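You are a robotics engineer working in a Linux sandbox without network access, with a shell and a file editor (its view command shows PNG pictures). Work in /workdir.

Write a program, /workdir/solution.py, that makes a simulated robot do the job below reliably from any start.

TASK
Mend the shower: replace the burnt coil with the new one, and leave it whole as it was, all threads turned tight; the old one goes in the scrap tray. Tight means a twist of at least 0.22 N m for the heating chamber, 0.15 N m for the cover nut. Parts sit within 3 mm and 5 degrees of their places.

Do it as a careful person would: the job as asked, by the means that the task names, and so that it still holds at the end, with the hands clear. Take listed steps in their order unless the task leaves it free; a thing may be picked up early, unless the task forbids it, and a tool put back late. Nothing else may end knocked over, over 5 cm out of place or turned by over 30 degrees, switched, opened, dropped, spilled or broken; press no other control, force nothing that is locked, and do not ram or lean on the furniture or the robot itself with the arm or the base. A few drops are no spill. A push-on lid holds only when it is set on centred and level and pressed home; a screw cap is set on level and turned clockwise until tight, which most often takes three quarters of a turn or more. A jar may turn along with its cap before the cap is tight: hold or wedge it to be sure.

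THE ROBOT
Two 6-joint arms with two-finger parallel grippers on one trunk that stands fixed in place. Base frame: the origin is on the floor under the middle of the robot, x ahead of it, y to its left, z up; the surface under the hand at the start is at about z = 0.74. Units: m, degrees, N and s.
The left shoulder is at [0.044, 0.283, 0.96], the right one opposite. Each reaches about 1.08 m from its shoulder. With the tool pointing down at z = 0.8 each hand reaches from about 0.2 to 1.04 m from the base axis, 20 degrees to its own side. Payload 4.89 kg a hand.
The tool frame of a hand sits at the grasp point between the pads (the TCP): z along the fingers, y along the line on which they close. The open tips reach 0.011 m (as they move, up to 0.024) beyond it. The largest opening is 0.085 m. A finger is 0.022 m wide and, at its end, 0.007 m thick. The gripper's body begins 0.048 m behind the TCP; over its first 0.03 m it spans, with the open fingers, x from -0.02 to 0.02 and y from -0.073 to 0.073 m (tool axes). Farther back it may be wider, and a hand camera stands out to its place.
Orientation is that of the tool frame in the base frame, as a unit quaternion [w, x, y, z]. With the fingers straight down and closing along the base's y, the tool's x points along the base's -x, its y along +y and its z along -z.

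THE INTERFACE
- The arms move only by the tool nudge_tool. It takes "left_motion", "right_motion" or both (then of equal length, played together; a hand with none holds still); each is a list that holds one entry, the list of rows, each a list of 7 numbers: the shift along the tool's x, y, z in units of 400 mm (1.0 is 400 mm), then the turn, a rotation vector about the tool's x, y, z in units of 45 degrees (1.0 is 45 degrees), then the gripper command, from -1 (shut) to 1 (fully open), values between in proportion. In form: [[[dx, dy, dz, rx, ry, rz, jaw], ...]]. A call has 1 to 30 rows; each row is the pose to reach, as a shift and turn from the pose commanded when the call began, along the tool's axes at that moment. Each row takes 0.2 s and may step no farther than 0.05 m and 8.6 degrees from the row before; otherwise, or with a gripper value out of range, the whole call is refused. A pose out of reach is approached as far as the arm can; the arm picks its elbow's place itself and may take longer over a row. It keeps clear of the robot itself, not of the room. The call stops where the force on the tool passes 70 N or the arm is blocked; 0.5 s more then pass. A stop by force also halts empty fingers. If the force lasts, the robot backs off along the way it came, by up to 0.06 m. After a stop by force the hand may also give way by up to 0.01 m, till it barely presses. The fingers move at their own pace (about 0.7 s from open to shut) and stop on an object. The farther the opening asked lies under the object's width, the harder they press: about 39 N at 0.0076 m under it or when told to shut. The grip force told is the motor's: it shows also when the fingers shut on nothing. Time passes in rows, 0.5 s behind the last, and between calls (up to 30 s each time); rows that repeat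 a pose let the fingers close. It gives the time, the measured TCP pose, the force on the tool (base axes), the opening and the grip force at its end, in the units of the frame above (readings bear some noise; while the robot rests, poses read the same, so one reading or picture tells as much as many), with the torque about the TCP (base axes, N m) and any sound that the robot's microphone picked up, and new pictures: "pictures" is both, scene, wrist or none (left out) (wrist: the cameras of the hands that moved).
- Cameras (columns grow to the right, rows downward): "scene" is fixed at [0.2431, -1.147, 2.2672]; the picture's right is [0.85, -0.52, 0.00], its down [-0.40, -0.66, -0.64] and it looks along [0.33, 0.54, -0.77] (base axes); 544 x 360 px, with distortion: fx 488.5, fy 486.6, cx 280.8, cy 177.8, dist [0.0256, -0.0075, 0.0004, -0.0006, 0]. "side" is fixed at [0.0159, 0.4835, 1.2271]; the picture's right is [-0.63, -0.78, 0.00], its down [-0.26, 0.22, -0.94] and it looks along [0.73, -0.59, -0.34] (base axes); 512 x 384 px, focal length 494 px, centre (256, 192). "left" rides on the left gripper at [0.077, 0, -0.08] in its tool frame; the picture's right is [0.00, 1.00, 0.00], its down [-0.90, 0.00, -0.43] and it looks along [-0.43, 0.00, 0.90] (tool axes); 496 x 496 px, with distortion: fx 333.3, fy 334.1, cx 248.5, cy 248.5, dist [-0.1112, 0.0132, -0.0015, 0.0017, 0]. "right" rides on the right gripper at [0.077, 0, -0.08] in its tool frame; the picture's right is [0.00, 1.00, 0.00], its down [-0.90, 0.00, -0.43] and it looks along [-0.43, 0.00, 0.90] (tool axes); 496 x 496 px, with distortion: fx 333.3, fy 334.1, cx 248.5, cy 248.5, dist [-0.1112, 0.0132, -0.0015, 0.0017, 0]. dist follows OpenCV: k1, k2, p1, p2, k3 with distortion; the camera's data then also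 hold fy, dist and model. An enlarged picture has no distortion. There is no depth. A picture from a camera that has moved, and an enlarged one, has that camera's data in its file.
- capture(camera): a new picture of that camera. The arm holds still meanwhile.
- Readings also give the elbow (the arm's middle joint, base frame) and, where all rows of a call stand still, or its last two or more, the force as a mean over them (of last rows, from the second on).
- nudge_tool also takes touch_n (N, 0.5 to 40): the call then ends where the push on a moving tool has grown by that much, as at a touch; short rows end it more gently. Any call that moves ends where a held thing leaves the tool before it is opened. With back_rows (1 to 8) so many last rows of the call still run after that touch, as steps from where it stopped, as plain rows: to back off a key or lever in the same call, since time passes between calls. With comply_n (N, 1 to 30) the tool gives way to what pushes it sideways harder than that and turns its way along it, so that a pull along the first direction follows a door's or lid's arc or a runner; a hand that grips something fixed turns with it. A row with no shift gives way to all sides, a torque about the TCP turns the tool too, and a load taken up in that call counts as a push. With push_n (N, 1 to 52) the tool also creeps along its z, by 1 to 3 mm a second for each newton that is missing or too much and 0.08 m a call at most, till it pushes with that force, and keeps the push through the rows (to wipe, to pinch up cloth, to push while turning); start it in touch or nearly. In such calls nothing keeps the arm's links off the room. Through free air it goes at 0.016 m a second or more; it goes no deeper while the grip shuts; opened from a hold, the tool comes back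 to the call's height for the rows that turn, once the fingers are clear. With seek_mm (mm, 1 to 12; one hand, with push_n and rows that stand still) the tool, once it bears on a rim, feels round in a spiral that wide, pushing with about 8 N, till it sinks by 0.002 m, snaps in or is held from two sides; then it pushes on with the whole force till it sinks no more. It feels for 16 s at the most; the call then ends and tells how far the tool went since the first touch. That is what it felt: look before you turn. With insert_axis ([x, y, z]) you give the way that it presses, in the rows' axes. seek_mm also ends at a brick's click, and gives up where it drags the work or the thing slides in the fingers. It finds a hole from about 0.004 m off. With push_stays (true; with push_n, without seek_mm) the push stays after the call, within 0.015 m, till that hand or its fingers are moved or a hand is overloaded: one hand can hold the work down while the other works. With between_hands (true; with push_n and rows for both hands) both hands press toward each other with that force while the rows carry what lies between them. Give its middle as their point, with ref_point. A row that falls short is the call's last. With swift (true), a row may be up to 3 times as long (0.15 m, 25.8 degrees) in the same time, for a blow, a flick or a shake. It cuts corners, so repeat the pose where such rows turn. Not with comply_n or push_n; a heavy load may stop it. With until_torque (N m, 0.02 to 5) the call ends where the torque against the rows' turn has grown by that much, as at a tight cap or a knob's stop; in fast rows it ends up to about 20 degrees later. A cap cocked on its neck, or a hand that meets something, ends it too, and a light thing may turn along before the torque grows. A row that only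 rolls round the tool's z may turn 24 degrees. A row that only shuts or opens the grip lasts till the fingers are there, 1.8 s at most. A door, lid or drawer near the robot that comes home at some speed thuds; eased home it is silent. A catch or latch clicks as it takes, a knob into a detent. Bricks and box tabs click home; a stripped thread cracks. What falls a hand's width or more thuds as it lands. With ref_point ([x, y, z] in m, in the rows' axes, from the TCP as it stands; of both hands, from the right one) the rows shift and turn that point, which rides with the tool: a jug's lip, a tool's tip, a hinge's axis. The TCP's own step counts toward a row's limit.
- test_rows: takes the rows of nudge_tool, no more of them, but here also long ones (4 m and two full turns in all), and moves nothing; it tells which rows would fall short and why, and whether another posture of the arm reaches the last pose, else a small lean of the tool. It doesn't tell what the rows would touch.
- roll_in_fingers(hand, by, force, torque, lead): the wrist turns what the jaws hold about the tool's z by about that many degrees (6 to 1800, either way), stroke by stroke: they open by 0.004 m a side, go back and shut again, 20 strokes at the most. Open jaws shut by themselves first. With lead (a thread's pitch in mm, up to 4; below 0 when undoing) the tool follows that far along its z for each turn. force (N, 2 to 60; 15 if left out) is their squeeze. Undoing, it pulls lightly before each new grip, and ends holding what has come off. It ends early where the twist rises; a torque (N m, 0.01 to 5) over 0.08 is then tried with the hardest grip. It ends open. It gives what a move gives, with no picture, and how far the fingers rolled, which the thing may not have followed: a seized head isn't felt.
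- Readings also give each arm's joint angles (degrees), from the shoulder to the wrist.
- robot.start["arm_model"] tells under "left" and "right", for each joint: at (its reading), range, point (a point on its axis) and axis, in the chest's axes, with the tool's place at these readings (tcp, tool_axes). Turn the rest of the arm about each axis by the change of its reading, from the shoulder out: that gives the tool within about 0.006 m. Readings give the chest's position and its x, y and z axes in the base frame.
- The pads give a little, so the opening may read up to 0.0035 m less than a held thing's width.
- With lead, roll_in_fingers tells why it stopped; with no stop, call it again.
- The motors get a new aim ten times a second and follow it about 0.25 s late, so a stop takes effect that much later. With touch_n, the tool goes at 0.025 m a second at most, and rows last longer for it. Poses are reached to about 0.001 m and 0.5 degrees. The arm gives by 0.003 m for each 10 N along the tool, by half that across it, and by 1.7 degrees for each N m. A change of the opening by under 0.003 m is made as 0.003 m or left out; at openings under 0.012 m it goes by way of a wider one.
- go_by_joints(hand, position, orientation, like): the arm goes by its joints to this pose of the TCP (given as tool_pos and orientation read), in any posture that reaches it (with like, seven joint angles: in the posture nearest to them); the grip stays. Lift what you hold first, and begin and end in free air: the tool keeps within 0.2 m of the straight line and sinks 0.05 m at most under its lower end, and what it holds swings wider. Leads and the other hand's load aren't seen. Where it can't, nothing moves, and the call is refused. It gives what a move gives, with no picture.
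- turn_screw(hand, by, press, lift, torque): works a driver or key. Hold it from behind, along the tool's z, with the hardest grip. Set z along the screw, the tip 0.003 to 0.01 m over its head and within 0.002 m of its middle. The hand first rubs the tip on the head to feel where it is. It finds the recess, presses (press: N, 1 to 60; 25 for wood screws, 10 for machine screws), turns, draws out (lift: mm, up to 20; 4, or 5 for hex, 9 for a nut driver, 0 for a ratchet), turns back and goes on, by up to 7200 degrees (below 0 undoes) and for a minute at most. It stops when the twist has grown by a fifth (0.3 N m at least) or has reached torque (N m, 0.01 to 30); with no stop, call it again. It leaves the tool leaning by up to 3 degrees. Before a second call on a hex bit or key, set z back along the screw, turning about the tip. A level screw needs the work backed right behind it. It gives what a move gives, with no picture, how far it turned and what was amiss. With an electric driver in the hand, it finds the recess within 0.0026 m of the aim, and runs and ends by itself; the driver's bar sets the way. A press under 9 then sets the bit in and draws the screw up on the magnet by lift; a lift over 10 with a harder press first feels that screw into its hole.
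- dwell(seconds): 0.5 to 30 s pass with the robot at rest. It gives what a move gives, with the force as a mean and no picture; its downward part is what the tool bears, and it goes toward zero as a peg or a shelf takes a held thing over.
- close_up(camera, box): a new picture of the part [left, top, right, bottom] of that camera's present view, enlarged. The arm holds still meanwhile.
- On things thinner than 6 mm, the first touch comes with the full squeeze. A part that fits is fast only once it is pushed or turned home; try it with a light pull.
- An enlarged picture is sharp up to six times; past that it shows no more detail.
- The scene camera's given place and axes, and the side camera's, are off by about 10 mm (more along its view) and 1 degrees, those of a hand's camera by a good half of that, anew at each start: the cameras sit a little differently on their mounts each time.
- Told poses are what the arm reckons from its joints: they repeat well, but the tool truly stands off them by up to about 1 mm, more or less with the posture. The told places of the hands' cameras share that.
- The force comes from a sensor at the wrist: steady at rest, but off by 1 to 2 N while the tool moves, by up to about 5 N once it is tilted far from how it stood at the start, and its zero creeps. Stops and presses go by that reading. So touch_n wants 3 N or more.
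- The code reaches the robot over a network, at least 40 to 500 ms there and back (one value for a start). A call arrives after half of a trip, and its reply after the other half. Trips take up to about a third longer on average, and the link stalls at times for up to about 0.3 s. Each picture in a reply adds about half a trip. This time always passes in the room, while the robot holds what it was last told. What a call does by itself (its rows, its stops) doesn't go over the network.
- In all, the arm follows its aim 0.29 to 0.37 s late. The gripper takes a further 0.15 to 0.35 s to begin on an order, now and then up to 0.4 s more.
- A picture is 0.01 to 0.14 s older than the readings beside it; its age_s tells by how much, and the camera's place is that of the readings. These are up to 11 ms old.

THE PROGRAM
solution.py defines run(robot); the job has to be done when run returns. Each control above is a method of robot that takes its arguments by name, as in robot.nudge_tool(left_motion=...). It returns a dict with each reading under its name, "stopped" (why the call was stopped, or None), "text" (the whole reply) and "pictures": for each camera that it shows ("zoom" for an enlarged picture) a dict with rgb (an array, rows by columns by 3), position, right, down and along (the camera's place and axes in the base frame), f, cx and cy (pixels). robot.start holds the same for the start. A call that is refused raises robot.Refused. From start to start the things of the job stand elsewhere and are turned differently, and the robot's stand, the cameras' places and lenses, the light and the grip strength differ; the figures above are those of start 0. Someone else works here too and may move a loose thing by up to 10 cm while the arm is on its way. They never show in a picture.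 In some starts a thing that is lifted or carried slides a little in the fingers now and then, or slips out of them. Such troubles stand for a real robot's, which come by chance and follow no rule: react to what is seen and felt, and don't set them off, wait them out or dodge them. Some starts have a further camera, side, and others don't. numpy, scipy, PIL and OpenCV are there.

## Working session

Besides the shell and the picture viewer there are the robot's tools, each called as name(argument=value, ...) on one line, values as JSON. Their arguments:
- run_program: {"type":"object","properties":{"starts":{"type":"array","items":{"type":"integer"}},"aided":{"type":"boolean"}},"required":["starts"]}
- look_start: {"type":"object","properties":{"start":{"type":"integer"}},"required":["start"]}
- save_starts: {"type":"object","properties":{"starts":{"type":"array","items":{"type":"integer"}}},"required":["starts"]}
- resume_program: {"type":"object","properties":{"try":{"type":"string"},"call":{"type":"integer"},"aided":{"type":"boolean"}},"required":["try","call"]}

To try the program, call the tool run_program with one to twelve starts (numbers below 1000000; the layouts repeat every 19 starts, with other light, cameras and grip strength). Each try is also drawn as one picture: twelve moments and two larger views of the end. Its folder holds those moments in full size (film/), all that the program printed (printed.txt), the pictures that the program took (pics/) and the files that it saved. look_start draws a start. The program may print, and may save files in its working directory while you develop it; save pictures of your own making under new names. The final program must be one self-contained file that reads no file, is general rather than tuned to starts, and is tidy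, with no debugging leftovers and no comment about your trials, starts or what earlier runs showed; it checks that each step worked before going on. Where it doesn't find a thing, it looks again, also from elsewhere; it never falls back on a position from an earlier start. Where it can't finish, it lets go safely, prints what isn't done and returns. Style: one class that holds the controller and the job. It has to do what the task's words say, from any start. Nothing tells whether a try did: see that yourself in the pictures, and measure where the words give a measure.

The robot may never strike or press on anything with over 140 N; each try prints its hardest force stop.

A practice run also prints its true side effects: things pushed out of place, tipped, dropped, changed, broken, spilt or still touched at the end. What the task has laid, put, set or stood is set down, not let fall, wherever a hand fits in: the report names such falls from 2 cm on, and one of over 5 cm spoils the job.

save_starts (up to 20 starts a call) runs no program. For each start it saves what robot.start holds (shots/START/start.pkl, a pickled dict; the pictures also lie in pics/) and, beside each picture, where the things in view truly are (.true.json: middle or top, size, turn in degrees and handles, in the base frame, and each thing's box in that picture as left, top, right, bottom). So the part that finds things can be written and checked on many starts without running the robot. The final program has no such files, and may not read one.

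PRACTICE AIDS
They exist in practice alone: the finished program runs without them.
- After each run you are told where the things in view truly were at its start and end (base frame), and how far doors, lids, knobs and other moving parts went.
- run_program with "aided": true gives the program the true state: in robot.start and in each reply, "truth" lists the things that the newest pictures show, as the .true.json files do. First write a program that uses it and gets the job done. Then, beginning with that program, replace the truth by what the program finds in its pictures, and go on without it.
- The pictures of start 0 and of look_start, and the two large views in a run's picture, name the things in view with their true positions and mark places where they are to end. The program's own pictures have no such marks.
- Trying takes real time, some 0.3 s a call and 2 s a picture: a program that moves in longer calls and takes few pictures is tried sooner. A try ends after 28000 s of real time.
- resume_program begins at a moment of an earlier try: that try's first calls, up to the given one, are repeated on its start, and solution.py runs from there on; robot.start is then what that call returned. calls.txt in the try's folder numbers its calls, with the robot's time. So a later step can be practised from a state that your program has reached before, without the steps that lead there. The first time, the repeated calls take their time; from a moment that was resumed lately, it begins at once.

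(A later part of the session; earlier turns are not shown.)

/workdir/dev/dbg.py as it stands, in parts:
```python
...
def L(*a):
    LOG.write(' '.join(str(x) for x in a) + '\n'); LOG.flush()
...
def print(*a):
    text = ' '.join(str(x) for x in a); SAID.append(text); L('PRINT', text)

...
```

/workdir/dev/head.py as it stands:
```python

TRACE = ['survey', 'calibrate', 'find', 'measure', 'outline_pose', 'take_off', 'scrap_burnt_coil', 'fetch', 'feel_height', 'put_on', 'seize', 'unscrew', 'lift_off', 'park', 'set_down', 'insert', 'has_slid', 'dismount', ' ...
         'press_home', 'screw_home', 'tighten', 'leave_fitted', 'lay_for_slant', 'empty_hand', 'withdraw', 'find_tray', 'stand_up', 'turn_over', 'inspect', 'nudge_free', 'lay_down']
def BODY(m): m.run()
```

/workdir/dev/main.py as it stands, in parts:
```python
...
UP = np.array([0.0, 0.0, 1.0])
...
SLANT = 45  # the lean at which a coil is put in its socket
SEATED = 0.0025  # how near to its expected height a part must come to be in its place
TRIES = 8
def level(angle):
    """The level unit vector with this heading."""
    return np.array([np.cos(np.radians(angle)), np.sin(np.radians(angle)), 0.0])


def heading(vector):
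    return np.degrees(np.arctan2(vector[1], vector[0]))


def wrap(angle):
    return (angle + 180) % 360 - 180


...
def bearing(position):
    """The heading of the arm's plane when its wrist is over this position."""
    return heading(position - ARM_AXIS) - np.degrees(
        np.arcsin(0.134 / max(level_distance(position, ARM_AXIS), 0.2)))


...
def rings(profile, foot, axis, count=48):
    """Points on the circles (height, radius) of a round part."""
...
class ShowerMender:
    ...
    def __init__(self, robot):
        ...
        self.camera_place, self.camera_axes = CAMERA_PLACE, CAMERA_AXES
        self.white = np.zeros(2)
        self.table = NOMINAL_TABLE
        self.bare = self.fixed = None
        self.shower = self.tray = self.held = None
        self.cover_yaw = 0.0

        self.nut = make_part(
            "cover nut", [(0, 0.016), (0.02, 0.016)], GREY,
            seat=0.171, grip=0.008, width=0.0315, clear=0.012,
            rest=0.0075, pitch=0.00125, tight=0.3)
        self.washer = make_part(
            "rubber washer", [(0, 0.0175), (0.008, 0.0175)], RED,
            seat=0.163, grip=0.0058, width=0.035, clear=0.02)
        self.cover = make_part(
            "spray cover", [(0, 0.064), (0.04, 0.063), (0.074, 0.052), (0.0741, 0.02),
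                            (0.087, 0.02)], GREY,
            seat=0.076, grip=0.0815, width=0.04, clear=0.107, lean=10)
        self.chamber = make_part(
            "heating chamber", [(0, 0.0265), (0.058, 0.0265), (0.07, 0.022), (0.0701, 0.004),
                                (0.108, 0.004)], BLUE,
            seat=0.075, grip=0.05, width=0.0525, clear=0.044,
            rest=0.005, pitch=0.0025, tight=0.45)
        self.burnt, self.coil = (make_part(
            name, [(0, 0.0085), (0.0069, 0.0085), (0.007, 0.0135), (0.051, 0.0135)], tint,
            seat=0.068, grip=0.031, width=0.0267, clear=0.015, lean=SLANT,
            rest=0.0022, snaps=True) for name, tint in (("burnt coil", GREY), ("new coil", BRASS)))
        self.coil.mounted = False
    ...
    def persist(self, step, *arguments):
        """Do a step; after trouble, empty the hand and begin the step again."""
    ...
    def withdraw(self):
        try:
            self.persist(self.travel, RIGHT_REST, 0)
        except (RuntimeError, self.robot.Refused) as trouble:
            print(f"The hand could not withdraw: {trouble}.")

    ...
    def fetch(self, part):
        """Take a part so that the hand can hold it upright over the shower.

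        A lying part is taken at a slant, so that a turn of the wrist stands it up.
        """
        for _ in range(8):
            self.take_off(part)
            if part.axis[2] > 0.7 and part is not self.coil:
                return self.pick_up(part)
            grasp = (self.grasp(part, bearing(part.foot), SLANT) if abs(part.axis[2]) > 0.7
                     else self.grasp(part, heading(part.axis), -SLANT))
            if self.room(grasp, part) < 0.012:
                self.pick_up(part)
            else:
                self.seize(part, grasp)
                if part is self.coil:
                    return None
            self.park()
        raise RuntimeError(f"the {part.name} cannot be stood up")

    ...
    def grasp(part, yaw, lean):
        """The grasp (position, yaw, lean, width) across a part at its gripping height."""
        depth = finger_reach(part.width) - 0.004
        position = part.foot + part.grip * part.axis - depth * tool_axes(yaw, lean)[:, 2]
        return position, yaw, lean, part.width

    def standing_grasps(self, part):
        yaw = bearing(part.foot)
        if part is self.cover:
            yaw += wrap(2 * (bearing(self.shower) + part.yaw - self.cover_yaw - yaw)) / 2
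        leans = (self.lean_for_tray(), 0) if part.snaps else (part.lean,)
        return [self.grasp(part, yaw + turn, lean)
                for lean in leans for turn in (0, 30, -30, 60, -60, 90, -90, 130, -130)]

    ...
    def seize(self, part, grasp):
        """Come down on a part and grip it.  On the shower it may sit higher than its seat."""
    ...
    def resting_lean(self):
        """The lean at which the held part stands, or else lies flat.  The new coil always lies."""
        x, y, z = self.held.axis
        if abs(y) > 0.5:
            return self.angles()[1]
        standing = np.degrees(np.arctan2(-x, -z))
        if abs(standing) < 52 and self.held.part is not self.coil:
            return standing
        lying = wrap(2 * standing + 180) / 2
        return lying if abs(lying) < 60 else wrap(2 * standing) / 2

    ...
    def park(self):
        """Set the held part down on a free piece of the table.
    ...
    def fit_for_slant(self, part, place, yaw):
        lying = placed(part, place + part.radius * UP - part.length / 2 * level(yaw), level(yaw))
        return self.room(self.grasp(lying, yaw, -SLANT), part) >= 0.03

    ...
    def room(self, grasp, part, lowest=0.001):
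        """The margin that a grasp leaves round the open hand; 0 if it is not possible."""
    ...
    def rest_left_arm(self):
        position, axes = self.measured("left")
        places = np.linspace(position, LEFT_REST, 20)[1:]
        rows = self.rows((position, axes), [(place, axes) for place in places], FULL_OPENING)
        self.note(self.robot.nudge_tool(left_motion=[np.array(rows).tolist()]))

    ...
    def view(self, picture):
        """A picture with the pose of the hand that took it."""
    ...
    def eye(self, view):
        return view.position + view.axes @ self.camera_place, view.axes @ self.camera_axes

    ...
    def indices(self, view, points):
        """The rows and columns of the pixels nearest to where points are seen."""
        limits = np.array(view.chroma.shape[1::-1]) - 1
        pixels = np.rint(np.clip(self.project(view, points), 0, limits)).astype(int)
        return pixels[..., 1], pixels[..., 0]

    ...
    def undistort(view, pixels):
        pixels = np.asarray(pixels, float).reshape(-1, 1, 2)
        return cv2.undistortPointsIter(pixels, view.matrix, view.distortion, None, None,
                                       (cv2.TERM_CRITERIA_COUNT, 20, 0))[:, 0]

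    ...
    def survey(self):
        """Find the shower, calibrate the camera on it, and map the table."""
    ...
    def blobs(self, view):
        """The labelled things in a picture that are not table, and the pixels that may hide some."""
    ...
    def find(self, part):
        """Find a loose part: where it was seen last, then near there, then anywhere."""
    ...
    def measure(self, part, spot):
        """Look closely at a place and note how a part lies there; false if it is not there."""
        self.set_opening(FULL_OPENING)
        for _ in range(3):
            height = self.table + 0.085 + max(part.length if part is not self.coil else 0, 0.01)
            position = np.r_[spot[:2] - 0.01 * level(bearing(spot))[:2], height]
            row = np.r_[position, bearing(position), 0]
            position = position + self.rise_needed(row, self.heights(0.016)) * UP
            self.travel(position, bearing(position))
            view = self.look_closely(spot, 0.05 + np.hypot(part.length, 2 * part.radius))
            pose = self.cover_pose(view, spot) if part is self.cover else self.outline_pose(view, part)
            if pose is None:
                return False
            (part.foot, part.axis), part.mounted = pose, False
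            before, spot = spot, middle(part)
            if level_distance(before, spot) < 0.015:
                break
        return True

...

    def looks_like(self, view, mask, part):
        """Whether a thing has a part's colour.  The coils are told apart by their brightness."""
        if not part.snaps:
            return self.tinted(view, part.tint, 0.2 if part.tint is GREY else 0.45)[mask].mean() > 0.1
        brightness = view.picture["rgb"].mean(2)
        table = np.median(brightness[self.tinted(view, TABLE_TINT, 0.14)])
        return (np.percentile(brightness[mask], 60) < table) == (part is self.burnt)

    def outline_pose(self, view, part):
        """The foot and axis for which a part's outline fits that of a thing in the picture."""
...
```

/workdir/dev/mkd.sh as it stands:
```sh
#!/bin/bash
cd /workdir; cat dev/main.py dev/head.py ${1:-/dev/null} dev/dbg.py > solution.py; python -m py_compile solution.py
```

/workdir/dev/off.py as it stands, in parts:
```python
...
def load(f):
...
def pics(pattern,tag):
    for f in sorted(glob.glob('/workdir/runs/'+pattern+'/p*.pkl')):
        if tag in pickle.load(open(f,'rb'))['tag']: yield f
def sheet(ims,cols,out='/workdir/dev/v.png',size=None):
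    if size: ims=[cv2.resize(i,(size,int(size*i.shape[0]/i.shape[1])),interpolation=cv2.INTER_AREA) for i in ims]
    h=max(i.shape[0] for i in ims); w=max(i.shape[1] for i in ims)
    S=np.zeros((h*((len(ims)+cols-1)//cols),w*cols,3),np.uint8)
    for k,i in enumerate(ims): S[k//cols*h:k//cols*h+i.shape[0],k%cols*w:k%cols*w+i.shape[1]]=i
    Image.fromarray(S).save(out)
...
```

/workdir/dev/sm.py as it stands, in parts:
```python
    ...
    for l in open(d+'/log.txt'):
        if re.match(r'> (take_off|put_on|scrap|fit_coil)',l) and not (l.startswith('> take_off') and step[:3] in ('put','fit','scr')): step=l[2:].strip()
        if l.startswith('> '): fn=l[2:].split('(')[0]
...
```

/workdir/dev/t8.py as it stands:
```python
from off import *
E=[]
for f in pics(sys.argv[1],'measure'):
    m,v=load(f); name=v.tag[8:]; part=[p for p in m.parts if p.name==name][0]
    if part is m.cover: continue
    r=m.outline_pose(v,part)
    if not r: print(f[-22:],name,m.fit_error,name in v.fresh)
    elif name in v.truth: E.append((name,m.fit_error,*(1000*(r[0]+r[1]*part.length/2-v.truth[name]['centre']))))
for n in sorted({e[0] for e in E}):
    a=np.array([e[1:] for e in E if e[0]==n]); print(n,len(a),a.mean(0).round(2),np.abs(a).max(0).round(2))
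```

run_program(starts=[8,16,4,5], aided=true)

```text
start 8: the program ran to its end; ended at 209 s after 105 calls; force stops 0; side effects: shower knob is still touched; picture: runs/022_start8/film.png
truly, at the start (base frame, m): spray cover middle [0.76, -0.2, 0.859], turned -90.0 degrees; rubber washer middle [0.76, -0.2, 0.907], turned -90.0 degrees; new coil middle [0.631, -0.481, 0.753], turned -8.0 degrees; cover nut middle [0.76, -0.2, 0.921], turned -90.0 degrees; shower scrap top [0.72, 0.13, 0.744], turned -90.0 degrees
truly, at the end (base frame, m): spray cover middle [0.76, -0.2, 0.859], turned -90.0 degrees; rubber washer middle [0.76, -0.2, 0.907], turned -90.0 degrees; new coil middle [0.631, -0.481, 0.753], turned -8.0 degrees; cover nut middle [0.61, -0.117, 0.756], turned 167.0 degrees; shower scrap top [0.72, 0.13, 0.744], turned -90.0 degrees; scrap tray middle [0.72, 0.13, 0.751], turned -90.0 degrees
t=208.7 calls=105 wall=334 cpu=4 ANT)); m.park()
                                                           ~~~~~~^^
  File "solution.py", line 1387, in g
    r = f(self, *a, **k)
  File "solution.py", line 550, in park
    raise RuntimeError(f"there is no room for the {part.name}")
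RuntimeError: there is no room for the cover nut

start 16: the program ran to its end; ended at 188 s after 105 calls; force stops 0; side effects: shower knob is still touched; picture: runs/022_start16/film.png
truly, at the start (base frame, m): spray cover middle [0.86, -0.1, 0.859], turned -90.0 degrees; rubber washer middle [0.86, -0.1, 0.907], turned -90.0 degrees; new coil middle [0.832, -0.392, 0.753], turned -133.0 degrees; cover nut middle [0.86, -0.1, 0.921], turned -90.0 degrees; shower scrap top [0.82, 0.23, 0.744], turned -90.0 degrees
truly, at the end (base frame, m): spray cover middle [0.86, -0.1, 0.859], turned -90.0 degrees; rubber washer middle [0.86, -0.1, 0.907], turned -90.0 degrees; new coil middle [0.832, -0.392, 0.753], turned -133.0 degrees; cover nut middle [0.71, -0.083, 0.756], turned -12.0 degrees; shower scrap top [0.82, 0.23, 0.744], turned -90.0 degrees; scrap tray middle [0.82, 0.23, 0.751], turned -90.0 degrees
t=188.3 calls=105 wall=309 cpu=4 ANT)); m.park()
                                                           ~~~~~~^^
  File "solution.py", line 1387, in g
    r = f(self, *a, **k)
  File "solution.py", line 550, in park
    raise RuntimeError(f"there is no room for the {part.name}")
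RuntimeError: there is no room for the cover nut

start 4: the program ran to its end; ended at 194 s after 105 calls; force stops 0; side effects: shower knob is still touched; picture: runs/022_start4/film.png
truly, at the start (base frame, m): spray cover middle [0.86, -0.15, 0.859], turned -90.0 degrees; rubber washer middle [0.86, -0.15, 0.907], turned -90.0 degrees; new coil middle [0.939, -0.348, 0.753], turned -30.0 degrees; cover nut middle [0.86, -0.15, 0.921], turned -90.0 degrees; shower scrap top [0.82, 0.18, 0.744], turned -90.0 degrees
truly, at the end (base frame, m): spray cover middle [0.86, -0.15, 0.859], turned -90.0 degrees; rubber washer middle [0.86, -0.15, 0.907], turned -90.0 degrees; new coil middle [0.939, -0.348, 0.753], turned -30.0 degrees; heating chamber middle [0.86, -0.15, 0.869], turned -90.0 degrees; cover nut middle [0.702, -0.121, 0.756], turned -15.0 degrees; shower scrap top [0.82, 0.18, 0.744], turned -90.0 degrees; scrap tray middle [0.82, 0.18, 0.751], turned -90.0 degrees
t=194.1 calls=105 wall=311 cpu=4 ANT)); m.park()
                                                           ~~~~~~^^
  File "solution.py", line 1387, in g
    r = f(self, *a, **k)
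  File "solution.py", line 550, in park
    raise RuntimeError(f"there is no room for the {part.name}")
RuntimeError: there is no room for the cover nut

start 5: the program ran to its end; ended at 206 s after 105 calls; force stops 0; side effects: shower knob is still touched; picture: runs/022_start5/film.png
truly, at the start (base frame, m): spray cover middle [0.86, -0.1, 0.859], turned -90.0 degrees; rubber washer middle [0.86, -0.1, 0.907], turned -90.0 degrees; new coil middle [0.876, -0.263, 0.753], turned 96.0 degrees; cover nut middle [0.86, -0.1, 0.921], turned -90.0 degrees; shower scrap top [0.82, 0.23, 0.744], turned -90.0 degrees
truly, at the end (base frame, m): spray cover middle [0.86, -0.1, 0.859], turned -90.0 degrees; rubber washer middle [0.86, -0.1, 0.907], turned -90.0 degrees; new coil middle [0.876, -0.263, 0.753], turned 96.0 degrees; cover nut middle [0.706, -0.081, 0.756], turned -9.0 degrees; shower scrap top [0.82, 0.23, 0.744], turned -90.0 degrees; scrap tray middle [0.82, 0.23, 0.751], turned -90.0 degrees
t=206.0 calls=105 wall=337 cpu=4 ANT)); m.park()
                                                           ~~~~~~^^
  File "solution.py", line 1387, in g
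    r = f(self, *a, **k)
  File "solution.py", line 550, in park
    raise RuntimeError(f"there is no room for the {part.name}")
RuntimeError: there is no room for the cover nut
```

```bash
cd /workdir/dev; python - <<'E'
s=open('main.py').read()
def rep(a,b,n=1):
    global s
    assert s.count(a)==n,(a,s.count(a)); s=s.replace(a,b)
rep('''            grasp = (self.grasp(part, bearing(part.foot), SLANT) if abs(part.axis[2]) > 0.7
                     else self.grasp(part, heading(part.axis), -SLANT))
''','''            grasp = self.slanted_grasp(part)
''')
rep('''    def standing_grasps(self, part):
''','''    def slanted_grasp(self, part):
        """A grasp from which the wrist can tip a part by a quarter turn."""
        lean = SLANT if part.snaps else LOW_SLANT
        if abs(part.axis[2]) > 0.7:
            return self.grasp(part, bearing(part.foot), lean)
        return self.grasp(part, heading(part.axis), lean - 90)

    def standing_grasps(self, part):
''')
rep("self.room(self.grasp(lying, yaw, -SLANT), part)","self.room(self.slanted_grasp(lying), part)")
rep("abs(lying) < 60","abs(lying) < 70")
rep('''SEATED =''','''LOW_SLANT = 30  # the most that the hand leans forward just above the table
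SEATED =''')
open('main.py','w').write(s)
E
cat > x2.py <<'E'
def flipped(part): part.foot, part.axis = part.foot + part.length * part.axis, -part.axis
def BODY(m):
    m.rest_left_arm(); m.survey(); m.find(m.coil)
    nut = m.nut
    m.persist(m.take_off, nut)
    L('TEST')
    flipped(nut)   # make the program believe that it is upside down
    m.seize(nut, m.slanted_grasp(nut)); m.park()
    want = nut.axis; m.find(nut); L('lying', want, nut.axis)
    if nut.axis @ want < 0: flipped(nut)
    m.seize(nut, m.slanted_grasp(nut)); m.park()
    m.find(nut)
    m.withdraw()
E
cd ..; dev/mkd.sh dev/x2.py
```

```text
(no output)
```

run_program(starts=[8,16,4], aided=true)

```text
start 8: the program ran to its end; ended at 228 s after 114 calls; force stops 0; side effects: none; picture: runs/023_start8/film.png
truly, at the start (base frame, m): spray cover middle [0.76, -0.2, 0.859], turned -90.0 degrees; rubber washer middle [0.76, -0.2, 0.907], turned -90.0 degrees; new coil middle [0.631, -0.481, 0.753], turned -8.0 degrees; cover nut middle [0.76, -0.2, 0.921], turned -90.0 degrees; shower scrap top [0.72, 0.13, 0.744], turned -90.0 degrees
truly, at the end (base frame, m): spray cover middle [0.76, -0.2, 0.859], turned -90.0 degrees; rubber washer middle [0.76, -0.2, 0.907], turned -90.0 degrees; new coil middle [0.631, -0.481, 0.753], turned -8.0 degrees; cover nut middle [0.701, -0.34, 0.75], turned 130.0 degrees; shower scrap top [0.72, 0.13, 0.744], turned -90.0 degrees
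t=227.9 calls=114 wall=342 cpu=6

start 16: the program ran to its end; ended at 207 s after 114 calls; force stops 0; side effects: none; picture: runs/023_start16/film.png
truly, at the start (base frame, m): spray cover middle [0.86, -0.1, 0.859], turned -90.0 degrees; rubber washer middle [0.86, -0.1, 0.907], turned -90.0 degrees; new coil middle [0.832, -0.392, 0.753], turned -133.0 degrees; cover nut middle [0.86, -0.1, 0.921], turned -90.0 degrees; shower scrap top [0.82, 0.23, 0.744], turned -90.0 degrees
truly, at the end (base frame, m): spray cover middle [0.86, -0.1, 0.859], turned -90.0 degrees; rubber washer middle [0.86, -0.1, 0.907], turned -90.0 degrees; new coil middle [0.832, -0.392, 0.753], turned -133.0 degrees; cover nut middle [0.8, -0.24, 0.75], turned -138.0 degrees; shower scrap top [0.82, 0.23, 0.744], turned -90.0 degrees
t=206.8 calls=114 wall=310 cpu=4

start 4: the program ran to its end; ended at 209 s after 114 calls; force stops 0; side effects: none; picture: runs/023_start4/film.png
truly, at the start (base frame, m): spray cover middle [0.86, -0.15, 0.859], turned -90.0 degrees; rubber washer middle [0.86, -0.15, 0.907], turned -90.0 degrees; new coil middle [0.939, -0.348, 0.753], turned -30.0 degrees; cover nut middle [0.86, -0.15, 0.921], turned -90.0 degrees; shower scrap top [0.82, 0.18, 0.744], turned -90.0 degrees
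truly, at the end (base frame, m): spray cover middle [0.86, -0.15, 0.859], turned -90.0 degrees; rubber washer middle [0.86, -0.15, 0.907], turned -90.0 degrees; new coil middle [0.939, -0.348, 0.753], turned -30.0 degrees; heating chamber middle [0.86, -0.15, 0.869], turned -90.0 degrees; cover nut middle [0.779, -0.28, 0.75], turned 169.0 degrees; shower scrap top [0.82, 0.18, 0.744], turned -90.0 degrees
t=209.2 calls=114 wall=310 cpu=4
```

```bash
cd /workdir; grep -h "< measure\|^lying\|< outline" runs/023*/log.txt | cut -c1-130; cd dev; cat > t11.py <<'E'
from off import *
ims=[]
for f in pics('023_*','measure cover nut'):
    m,v=load(f); ims.append(v.picture['rgb'])
sheet(ims,5,size=280)
E
python t11.py
```

```text
< outline_pose -> ([0.8149, -0.4111, 0.7538], [0.6748, 0.738, 0.0])  0.13428780709237784
< measure -> True err=[0.1, -0.3, 0.8] truth=[0.832, -0.392, 0.753] yaw=-133.0 tilt=90 fresh=True 
< outline_pose -> ([0.6995, -0.1004, 0.7406], [0.0, 0.0, 1.0])  0.4821354965030614
< measure -> True err=[-0.5, -0.4, 0.6] truth=[0.7, -0.1, 0.75] yaw=-168.0 tilt=0 fresh=True 
< outline_pose -> ([0.7184, -0.2149, 0.7566], [-0.5777, 0.8162, 0.0])  0.8307718540667132
< measure -> True err=[0.7, -0.7, 0.6] truth=[0.712, -0.206, 0.756] yaw=-143.0 tilt=90 fresh=True 
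lying [ 0.602  -0.7985 -0.0015] [-0.5777  0.8162  0.    ]
< outline_pose -> ([0.8006, -0.2398, 0.7414], [0.0, 0.0, 1.0])  0.3728901135795892
< measure -> True err=[0.6, 0.2, 1.4] truth=[0.8, -0.24, 0.75] yaw=-138.0 tilt=180 fresh=True 
< outline_pose -> ([0.9617, -0.3607, 0.7535], [-0.8682, 0.4963, 0.0])  0.08233887715858652
< measure -> True err=[0.6, -0.0, 0.5] truth=[0.939, -0.348, 0.753] yaw=-30.0 tilt=90 fresh=True 
< outline_pose -> ([0.7003, -0.1604, 0.7397], [0.0, 0.0, 1.0])  0.3969830495735433
< measure -> True err=[0.3, -0.4, -0.3] truth=[0.7, -0.16, 0.75] yaw=-169.0 tilt=0 fresh=True 
< outline_pose -> ([0.7288, -0.2474, 0.7557], [-0.531, 0.8474, 0.0])  0.7879418179626342
< measure -> True err=[1.4, 0.0, -0.3] truth=[0.722, -0.239, 0.756] yaw=34.0 tilt=90 fresh=True 
lying [ 0.5588 -0.8293 -0.0029] [-0.531   0.8474  0.    ]
< outline_pose -> ([0.7802, -0.2797, 0.7413], [0.0, 0.0, 1.0])  0.40052896164910884
< measure -> True err=[1.2, 0.3, 1.3] truth=[0.779, -0.28, 0.75] yaw=169.0 tilt=180 fresh=True 
< outline_pose -> ([0.6562, -0.4854, 0.7527], [-0.9893, 0.1461, 0.0])  0.14192472903918665
< measure -> True err=[-0.1, -0.7, -0.3] truth=[0.631, -0.481, 0.753] yaw=-8.0 tilt=90 fresh=True 
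< outline_pose -> ([0.5998, -0.2, 0.7395], [0.0, 0.0, 1.0])  0.45961268941449734
< measure -> True err=[-1.2, -0.0, -0.5] truth=[0.601, -0.2, 0.75] yaw=-167.0 tilt=0 fresh=True 
< outline_pose -> ([0.5927, -0.1272, 0.7555], [-0.2141, -0.9768, 0.0])  0.778508306209642
< measure -> True err=[0.6, 1.0, -0.5] truth=[0.59, -0.138, 0.756] yaw=165.0 tilt=90 fresh=True 
lying [0.2612 0.9653 0.005 ] [-0.2141 -0.9768  0.    ]
< outline_pose -> ([0.701, -0.3402, 0.7405], [0.0, 0.0, 1.0])  0.3724865332227403
< measure -> True err=[0.0, -0.2, 0.5] truth=[0.701, -0.34, 0.75] yaw=130.0 tilt=180 fresh=True 
```

View /workdir/dev/v.png

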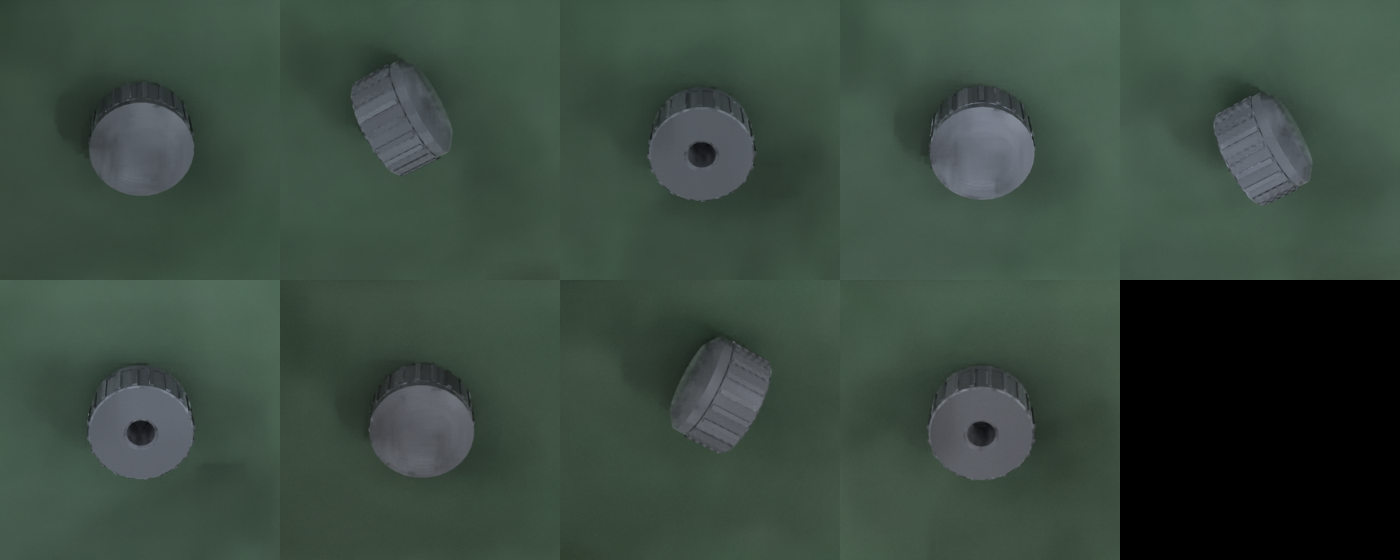

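```bash
cd /workdir/dev; cat > t12.py <<'E'
from off import *
from scipy.optimize import least_squares
from scipy import ndimage
name=sys.argv[1]
D=[]
dirs=np.array([M.level(a)[:2] for a in range(0,360,6)]).T
for pat in sys.argv[2:]:
  for f in pics(pat,'measure '+name):
    m,v=load(f); part=[p for p in m.parts if p.name==name][0]
    r=m.outline_pose(v,part)
    if not r: continue
    t=v.truth[name]
    labels,h=m.blobs(v); c=r[0]+r[1]*part.length/2; mask=labels==labels[m.indices(v,c)]
    if ndimage.binary_dilation(h,iterations=3)[mask].any(): continue
    vv,u=np.nonzero(mask&~ndimage.binary_erosion(mask)); ext=(m.undistort(v,np.c_[u,vv])@dirs).max(0)
    axis=r[1] if t['tilt']<170 else -M.UP
    if t['tilt']==90:
        y=t['yaw']; axis=M.level(y-90)
    D.append((m.eye(v),ext,c,axis,t['tilt']))
print(len(D))
def prof(p):
    p=p/1000
    if name=='cover nut': return [(0,p[0]),(p[1],p[0]),(p[2],p[3]),(0.02,p[4])],0.02
    return [(0,p[0]),(p[1],p[0]),(0.07,p[2]),(0.0701,0.004),(p[3],p[4])],0.108
p0=[16,14,17.5,14,6] if name=='cover nut' else [26.5,58,22,108,4]
def err(x):
    pr,Lh=prof(x[:5]); out=[]
    for k,((o,a),ext,c,axis,t) in enumerate(D):
        d=x[5+3*k:8+3*k]
        ax=axis if t!=90 else M.level(M.heading(axis)+d[2])
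        loc=(M.rings(pr,c+[d[0]/1000,d[1]/1000,0]-ax*Lh/2,ax)-o)@a
        out.append(1000*((c-o)@a[:,2])*((loc[:,:2]/loc[:,2:]@dirs).max(0)-ext)); out.append([d[2]*0.01])
    return np.concatenate(out)
fit=least_squares(err,np.r_[p0,np.zeros(3*len(D))],loss='soft_l1',f_scale=.3,max_nfev=25)
print(fit.x[:5].round(1),np.abs(fit.fun).mean()); print(np.abs(fit.fun).reshape(len(D),-1).mean(1).round(2),[d[4] for d in D])
E
python t12.py 'cover nut' '023_*' '022_*'; python t12.py 'heating chamber' '020_start3*' '020_start9' '020_start23'
```

```text
17
[16.3 15.9 17.  16.   9.6] 0.18231788594183035
[0.09 0.23 0.13 0.09 0.45 0.13 0.12 0.43 0.12 0.08 0.2  0.09 0.18 0.08 0.2  0.12 0.39] [0, 90, 180, 0, 90, 180, 0, 90, 180, 0, 90, 0, 90, 0, 90, 0, 90]
14
[ 27.5  54.7  22.  109.    2.4] 0.14277024445304817
[0.11 0.1  0.15 0.18 0.17 0.18 0.2  0.21 0.1  0.14 0.12 0.08 0.12 0.14] [0, 0, 0, 0, 0, 0, 0, 0, 0, 0, 0, 0, 0, 0]
```

```bash
cd /workdir/dev; python - <<'E'
s=open('main.py').read()
def rep(a,b,n=1):
    global s
    assert s.count(a)==n,(a,s.count(a)); s=s.replace(a,b)
rep('[(0, 0.016), (0.02, 0.016)]','[(0, 0.0161), (0.0165, 0.0161), (0.02, 0.0105)]')
rep('[(0, 0.0265), (0.058, 0.0265), (0.07, 0.022)','[(0, 0.0272), (0.055, 0.0272), (0.07, 0.022)')
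rep('''            (part.foot, part.axis), part.mounted = pose, False
''','''            (part.foot, part.axis), part.mounted = pose, False
            if part is self.nut and part.axis[2] > 0.7 and self.shows_hole(view, part):
                part.foot, part.axis = part.foot + part.length * UP, -UP
''')
rep('''    def looks_like(self''','''    def shows_hole(self, view, part):
        brightness = view.picture["rgb"].mean(2)
        inner, outer = (np.median(brightness[self.indices(view, rings([ring], part.foot, UP))])
                        for ring in ((part.length, 0.002), (part.length, 0.009)))
        return inner < 0.7 * outer

    def looks_like(self''')
open('main.py','w').write(s)
E
python t8.py '020_*' | tail -4; cat > t11.py <<'E'
from off import *
for f in pics('02[0-3]_*','measure cover nut'):
    m,v=load(f); r=m.outline_pose(v,m.nut)
    if not r: continue
    t=v.truth['cover nut']; m.nut.foot,m.nut.axis=r
    b=v.picture['rgb'].mean(2); i,o=(np.median(b[m.indices(v,M.rings([q],r[0],M.UP))]) for q in ((.02,.002),(.02,.009)))
    if t['tilt'] or i/o<.95: print(t['tilt'],round(m.fit_error,2),r[1].round(2),round(M.wrap(M.heading(r[1])-t['yaw']+90)),round(i/o,2),(1000*(r[0]+.01*r[1]-t['centre'])).round(1))
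E
python t11.py
```

```text
cover nut 25 [ 0.19  0.33  0.08 -1.03] [0.22 1.09 0.92 2.54]
heating chamber 26 [ 0.35  0.17 -0.08 -1.1 ] [0.43 0.83 0.89 2.54]
new coil 33 [ 0.18  0.5   0.05 -0.69] [0.64 5.43 1.26 3.04]
rubber washer 25 [ 0.27  0.27  0.2  -1.05] [0.31 1.29 0.87 2.54]
90 0.17 [-0.22 -0.98  0.  ] -1 0.99 [ 0.6 -0.3  0.1]
90 0.14 [-0.27 -0.96  0.  ] 0 0.97 [ 1.1  0.4 -0. ]
90 0.16 [-0.22 -0.97  0.  ] 0 0.98 [ 1.  -0.4  0.2]
90 0.16 [-0.24 -0.97  0.  ] -180 0.97 [ 1.  -0.1 -0.9]
90 0.18 [-0.62  0.79  0.  ] 1 0.96 [ 0.2 -0.   0.4]
180 0.49 [0. 0. 1.] -132 0.49 [2.1 0.3 0.3]
90 0.2 [-0.57  0.82  0.  ] -179 0.95 [0.7 0.8 0.1]
180 0.45 [0. 0. 1.] -79 0.41 [ 2.7  0.4 -0. ]
90 0.18 [-0.27 -0.96  0.  ] 179 0.94 [ 0.3  0.1 -0.7]
180 0.5 [0. 0. 1.] -40 0.46 [ 1.6 -0.4 -0.8]
```

```bash
cd /workdir; sed -i "s/scrap|fit_coil/scrap/" dev/sm.py; dev/mkd.sh
```

```text
(no output)
```

run_program(starts=[100,101,102,103,104,105,106,107,108,109,110,111], aided=true)

```text
start 100: the program ran to its end; ended at 690 s after 317 calls; force stops 0; side effects: none; picture: runs/024_start100/film.png
truly, at the start (base frame, m): spray cover middle [0.86, -0.1, 0.859], turned -90.0 degrees; rubber washer middle [0.86, -0.1, 0.907], turned -90.0 degrees; new coil middle [0.876, -0.263, 0.753], turned 96.0 degrees; cover nut middle [0.86, -0.1, 0.921], turned -90.0 degrees; shower scrap top [0.82, 0.23, 0.744], turned -90.0 degrees
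truly, at the end (base frame, m): spray cover middle [0.86, -0.1, 0.859], turned -90.0 degrees; rubber washer middle [0.86, -0.1, 0.907], turned -91.0 degrees; new coil middle [0.86, -0.1, 0.834], turned -168.0 degrees; heating chamber middle [0.86, -0.1, 0.869], turned 165.0 degrees; cover nut middle [0.86, -0.1, 0.921], turned -35.0 degrees; burnt coil middle [0.818, 0.23, 0.769], turned -70.0 degrees; shower scrap top [0.82, 0.23, 0.744], turned -90.0 degrees
t=689.5 calls=317 wall=1062 cpu=11 Trying again: the heating chamber slipped out of the fingers. | The shower is mended.

start 101: the program ran to its end; ended at 644 s after 300 calls; force stops 0; side effects: none; picture: runs/024_start101/film.png
truly, at the start (base frame, m): spray cover middle [0.76, -0.1, 0.859], turned -90.0 degrees; rubber washer middle [0.76, -0.1, 0.907], turned -90.0 degrees; new coil middle [0.58, -0.414, 0.753], turned 63.0 degrees; cover nut middle [0.76, -0.1, 0.921], turned -90.0 degrees; shower scrap top [0.72, 0.23, 0.744], turned -90.0 degrees
truly, at the end (base frame, m): spray cover middle [0.761, -0.1, 0.859], turned -90.0 degrees; rubber washer middle [0.759, -0.1, 0.907], turned -90.0 degrees; new coil middle [0.76, -0.1, 0.834], turned -167.0 degrees; heating chamber middle [0.76, -0.1, 0.869], turned 140.0 degrees; cover nut middle [0.76, -0.1, 0.921], turned -30.0 degrees; burnt coil middle [0.715, 0.228, 0.769], turned -69.0 degrees; shower scrap top [0.72, 0.23, 0.744], turned -90.0 degrees
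t=643.9 calls=300 wall=969 cpu=11 The shower is mended.

start 102: the program ran to its end; ended at 623 s after 319 calls; force stops 0; side effects: none; picture: runs/024_start102/film.png
truly, at the start (base frame, m): spray cover middle [0.81, -0.25, 0.859], turned -90.0 degrees; rubber washer middle [0.81, -0.25, 0.907], turned -90.0 degrees; new coil middle [0.702, -0.302, 0.753], turned 83.0 degrees; cover nut middle [0.81, -0.25, 0.921], turned -90.0 degrees; shower scrap top [0.77, 0.08, 0.744], turned -90.0 degrees; scrap tray middle [0.77, 0.08, 0.751], turned -90.0 degrees
truly, at the end (base frame, m): spray cover middle [0.811, -0.25, 0.859], turned -90.0 degrees; rubber washer middle [0.809, -0.25, 0.907], turned -90.0 degrees; new coil middle [0.81, -0.25, 0.834], turned -167.0 degrees; heating chamber middle [0.81, -0.25, 0.869], turned 148.0 degrees; cover nut middle [0.81, -0.25, 0.921], turned -24.0 degrees; burnt coil middle [0.768, 0.077, 0.769], turned -67.0 degrees; shower scrap top [0.77, 0.08, 0.744], turned -90.0 degrees
t=622.7 calls=319 wall=927 cpu=12 The shower is mended.

start 103: the program ran to its end; ended at 614 s after 327 calls; force stops 0; side effects: none; picture: runs/024_start103/film.png
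truly, at the start (base frame, m): spray cover middle [0.76, -0.2, 0.859], turned -90.0 degrees; rubber washer middle [0.76, -0.2, 0.907], turned -90.0 degrees; new coil middle [0.631, -0.482, 0.753], turned -8.0 degrees; cover nut middle [0.76, -0.2, 0.921], turned -90.0 degrees; shower scrap top [0.72, 0.13, 0.744], turned -90.0 degrees; scrap tray middle [0.72, 0.13, 0.751], turned -90.0 degrees
truly, at the end (base frame, m): spray cover middle [0.76, -0.2, 0.859], turned -88.0 degrees; rubber washer middle [0.76, -0.2, 0.907], turned -26.0 degrees; new coil middle [0.76, -0.2, 0.834], turned 178.0 degrees; heating chamber middle [0.76, -0.2, 0.869], turned 120.0 degrees; cover nut middle [0.76, -0.2, 0.921], turned -8.0 degrees; burnt coil middle [0.716, 0.128, 0.769], turned -67.0 degrees; shower scrap top [0.72, 0.13, 0.744], turned -90.0 degrees
t=614.2 calls=327 wall=907 cpu=12 Trying again: the rubber washer slipped out of the fingers. | Trying again: the cover nut slipped out of the fingers. | The shower is mended.

start 104: the program ran to its end; ended at 719 s after 319 calls; force stops 0; side effects: none; picture: runs/024_start104/film.png
truly, at the start (base frame, m): spray cover middle [0.81, -0.2, 0.859], turned -90.0 degrees; rubber washer middle [0.81, -0.2, 0.907], turned -90.0 degrees; new coil middle [0.832, -0.395, 0.753], turned 128.0 degrees; cover nut middle [0.81, -0.2, 0.921], turned -90.0 degrees; shower scrap top [0.77, 0.13, 0.744], turned -90.0 degrees
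truly, at the end (base frame, m): spray cover middle [0.81, -0.2, 0.859], turned -90.0 degrees; rubber washer middle [0.809, -0.2, 0.907], turned -90.0 degrees; new coil middle [0.81, -0.2, 0.834], turned -164.0 degrees; heating chamber middle [0.81, -0.2, 0.869], turned 153.0 degrees; cover nut middle [0.81, -0.2, 0.921], turned 94.0 degrees; burnt coil middle [0.764, 0.125, 0.769], turned -68.0 degrees; shower scrap top [0.77, 0.13, 0.744], turned -90.0 degrees
t=719.2 calls=319 wall=1034 cpu=12 The shower is mended.

start 105: the program ran to its end; ended at 756 s after 316 calls; force stops 0; side effects: none; picture: runs/024_start105/film.png
truly, at the start (base frame, m): spray cover middle [0.86, -0.2, 0.859], turned -90.0 degrees; rubber washer middle [0.86, -0.2, 0.907], turned -90.0 degrees; new coil middle [0.879, -0.359, 0.753], turned -3.0 degrees; cover nut middle [0.86, -0.2, 0.921], turned -90.0 degrees; shower scrap top [0.82, 0.13, 0.744], turned -90.0 degrees
truly, at the end (base frame, m): spray cover middle [0.86, -0.2, 0.859], turned -97.0 degrees; rubber washer middle [0.859, -0.2, 0.907], turned -99.0 degrees; new coil middle [0.86, -0.2, 0.834], turned -164.0 degrees; heating chamber middle [0.86, -0.2, 0.869], turned 152.0 degrees; cover nut middle [0.86, -0.2, 0.921], turned -17.0 degrees; burnt coil middle [0.814, 0.125, 0.769], turned -69.0 degrees; shower scrap top [0.82, 0.13, 0.744], turned -90.0 degrees
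t=755.4 calls=316 wall=1114 cpu=12 Trying again: the rubber washer slipped out of the fingers. | The shower is mended.

start 106: the program ran to its end; ended at 624 s after 302 calls; force stops 0; side effects: none; picture: runs/024_start106/film.png
truly, at the start (base frame, m): spray cover middle [0.81, -0.1, 0.859], turned -90.0 degrees; rubber washer middle [0.81, -0.1, 0.907], turned -90.0 degrees; new coil middle [0.758, -0.313, 0.753], turned 80.0 degrees; cover nut middle [0.81, -0.1, 0.921], turned -90.0 degrees; shower scrap top [0.77, 0.23, 0.744], turned -90.0 degrees
truly, at the end (base frame, m): spray cover middle [0.81, -0.1, 0.859], turned -91.0 degrees; rubber washer middle [0.81, -0.101, 0.907], turned -90.0 degrees; new coil middle [0.81, -0.1, 0.834], turned -167.0 degrees; heating chamber middle [0.81, -0.1, 0.869], turned 149.0 degrees; cover nut middle [0.81, -0.1, 0.921], turned -29.0 degrees; burnt coil middle [0.765, 0.226, 0.769], turned -69.0 degrees; shower scrap top [0.77, 0.23, 0.744], turned -90.0 degrees
t=623.7 calls=302 wall=927 cpu=11 The shower is mended.

start 107: the program ran to its end; ended at 681 s after 316 calls; force stops 0; side effects: none; picture: runs/024_start107/film.png
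truly, at the start (base frame, m): spray cover middle [0.76, -0.2, 0.859], turned -90.0 degrees; rubber washer middle [0.76, -0.2, 0.907], turned -90.0 degrees; new coil middle [0.744, -0.423, 0.753], turned -131.0 degrees; cover nut middle [0.76, -0.2, 0.921], turned -90.0 degrees; shower scrap top [0.72, 0.13, 0.744], turned -90.0 degrees; scrap tray middle [0.72, 0.13, 0.751], turned -90.0 degrees
truly, at the end (base frame, m): spray cover middle [0.761, -0.2, 0.859], turned -90.0 degrees; rubber washer middle [0.759, -0.2, 0.907], turned -91.0 degrees; new coil middle [0.76, -0.2, 0.834], turned -173.0 degrees; heating chamber middle [0.76, -0.2, 0.869], turned 149.0 degrees; cover nut middle [0.76, -0.2, 0.921], turned -23.0 degrees; burnt coil middle [0.717, 0.128, 0.769], turned -67.0 degrees; shower scrap top [0.72, 0.13, 0.744], turned -90.0 degrees
t=680.9 calls=316 wall=988 cpu=11 Trying again: the fingers missed the spray cover. | The shower is mended.

start 108: the program ran to its end; ended at 629 s after 306 calls; force stops 0; side effects: none; picture: runs/024_start108/film.png
truly, at the start (base frame, m): spray cover middle [0.81, -0.1, 0.859], turned -90.0 degrees; rubber washer middle [0.81, -0.1, 0.907], turned -90.0 degrees; new coil middle [0.661, -0.391, 0.753], turned -34.0 degrees; cover nut middle [0.81, -0.1, 0.921], turned -90.0 degrees; shower scrap top [0.77, 0.23, 0.744], turned -90.0 degrees; scrap tray middle [0.77, 0.23, 0.751], turned -90.0 degrees
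truly, at the end (base frame, m): spray cover middle [0.81, -0.101, 0.859], turned -90.0 degrees; rubber washer middle [0.809, -0.1, 0.907], turned -91.0 degrees; new coil middle [0.81, -0.1, 0.834], turned -167.0 degrees; heating chamber middle [0.81, -0.1, 0.869], turned 148.0 degrees; cover nut middle [0.81, -0.1, 0.921], turned -42.0 degrees; shower scrap top [0.77, 0.23, 0.744], turned -90.0 degrees
t=629.0 calls=306 wall=939 cpu=11 The shower is mended.

start 109: the program ran to its end; ended at 621 s after 317 calls; force stops 0; side effects: none; picture: runs/024_start109/film.png
truly, at the start (base frame, m): spray cover middle [0.91, -0.2, 0.859], turned -90.0 degrees; rubber washer middle [0.91, -0.2, 0.907], turned -90.0 degrees; new coil middle [0.913, -0.537, 0.753], turned -12.0 degrees; cover nut middle [0.91, -0.2, 0.921], turned -90.0 degrees; shower scrap top [0.87, 0.13, 0.744], turned -90.0 degrees
truly, at the end (base frame, m): spray cover middle [0.911, -0.2, 0.859], turned -90.0 degrees; rubber washer middle [0.91, -0.2, 0.907], turned -90.0 degrees; new coil middle [0.91, -0.2, 0.834], turned 176.0 degrees; heating chamber middle [0.91, -0.2, 0.869], turned 151.0 degrees; cover nut middle [0.91, -0.2, 0.921], turned -25.0 degrees; burnt coil middle [0.866, 0.127, 0.769], turned -70.0 degrees; shower scrap top [0.87, 0.13, 0.744], turned -90.0 degrees
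t=621.0 calls=317 wall=923 cpu=12 The shower is mended.

start 110: the program ran to its end; ended at 729 s after 312 calls; force stops 0; side effects: none; picture: runs/024_start110/film.png
truly, at the start (base frame, m): spray cover middle [0.81, -0.15, 0.859], turned -90.0 degrees; rubber washer middle [0.81, -0.15, 0.907], turned -90.0 degrees; new coil middle [0.8, -0.45, 0.753], turned -172.0 degrees; cover nut middle [0.81, -0.15, 0.921], turned -90.0 degrees; shower scrap top [0.77, 0.18, 0.744], turned -90.0 degrees; scrap tray middle [0.77, 0.18, 0.751], turned -90.0 degrees
truly, at the end (base frame, m): spray cover middle [0.81, -0.15, 0.859], turned -90.0 degrees; rubber washer middle [0.809, -0.15, 0.907], turned -90.0 degrees; new coil middle [0.81, -0.15, 0.834], turned -154.0 degrees; heating chamber middle [0.81, -0.15, 0.869], turned 141.0 degrees; cover nut middle [0.81, -0.15, 0.921], turned -23.0 degrees; burnt coil middle [0.765, 0.176, 0.769], turned -69.0 degrees; shower scrap top [0.77, 0.18, 0.744], turned -90.0 degrees
t=729.3 calls=312 wall=1022 cpu=12 The shower is mended.

start 111: the program ran to its end; ended at 661 s after 316 calls; force stops 0; side effects: none; picture: runs/024_start111/film.png
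truly, at the start (base frame, m): spray cover middle [0.86, -0.1, 0.859], turned -90.0 degrees; rubber washer middle [0.86, -0.1, 0.907], turned -90.0 degrees; new coil middle [0.832, -0.392, 0.753], turned -133.0 degrees; cover nut middle [0.86, -0.1, 0.921], turned -90.0 degrees; shower scrap top [0.82, 0.23, 0.744], turned -90.0 degrees
truly, at the end (base frame, m): spray cover middle [0.86, -0.1, 0.859], turned -91.0 degrees; rubber washer middle [0.859, -0.1, 0.907], turned -91.0 degrees; new coil middle [0.86, -0.1, 0.834], turned -173.0 degrees; heating chamber middle [0.86, -0.1, 0.869], turned 148.0 degrees; cover nut middle [0.86, -0.1, 0.921], turned -24.0 degrees; burnt coil middle [0.819, 0.23, 0.769], turned -70.0 degrees; shower scrap top [0.82, 0.23, 0.744], turned -90.0 degrees
t=660.6 calls=316 wall=961 cpu=12 The shower is mended.
```

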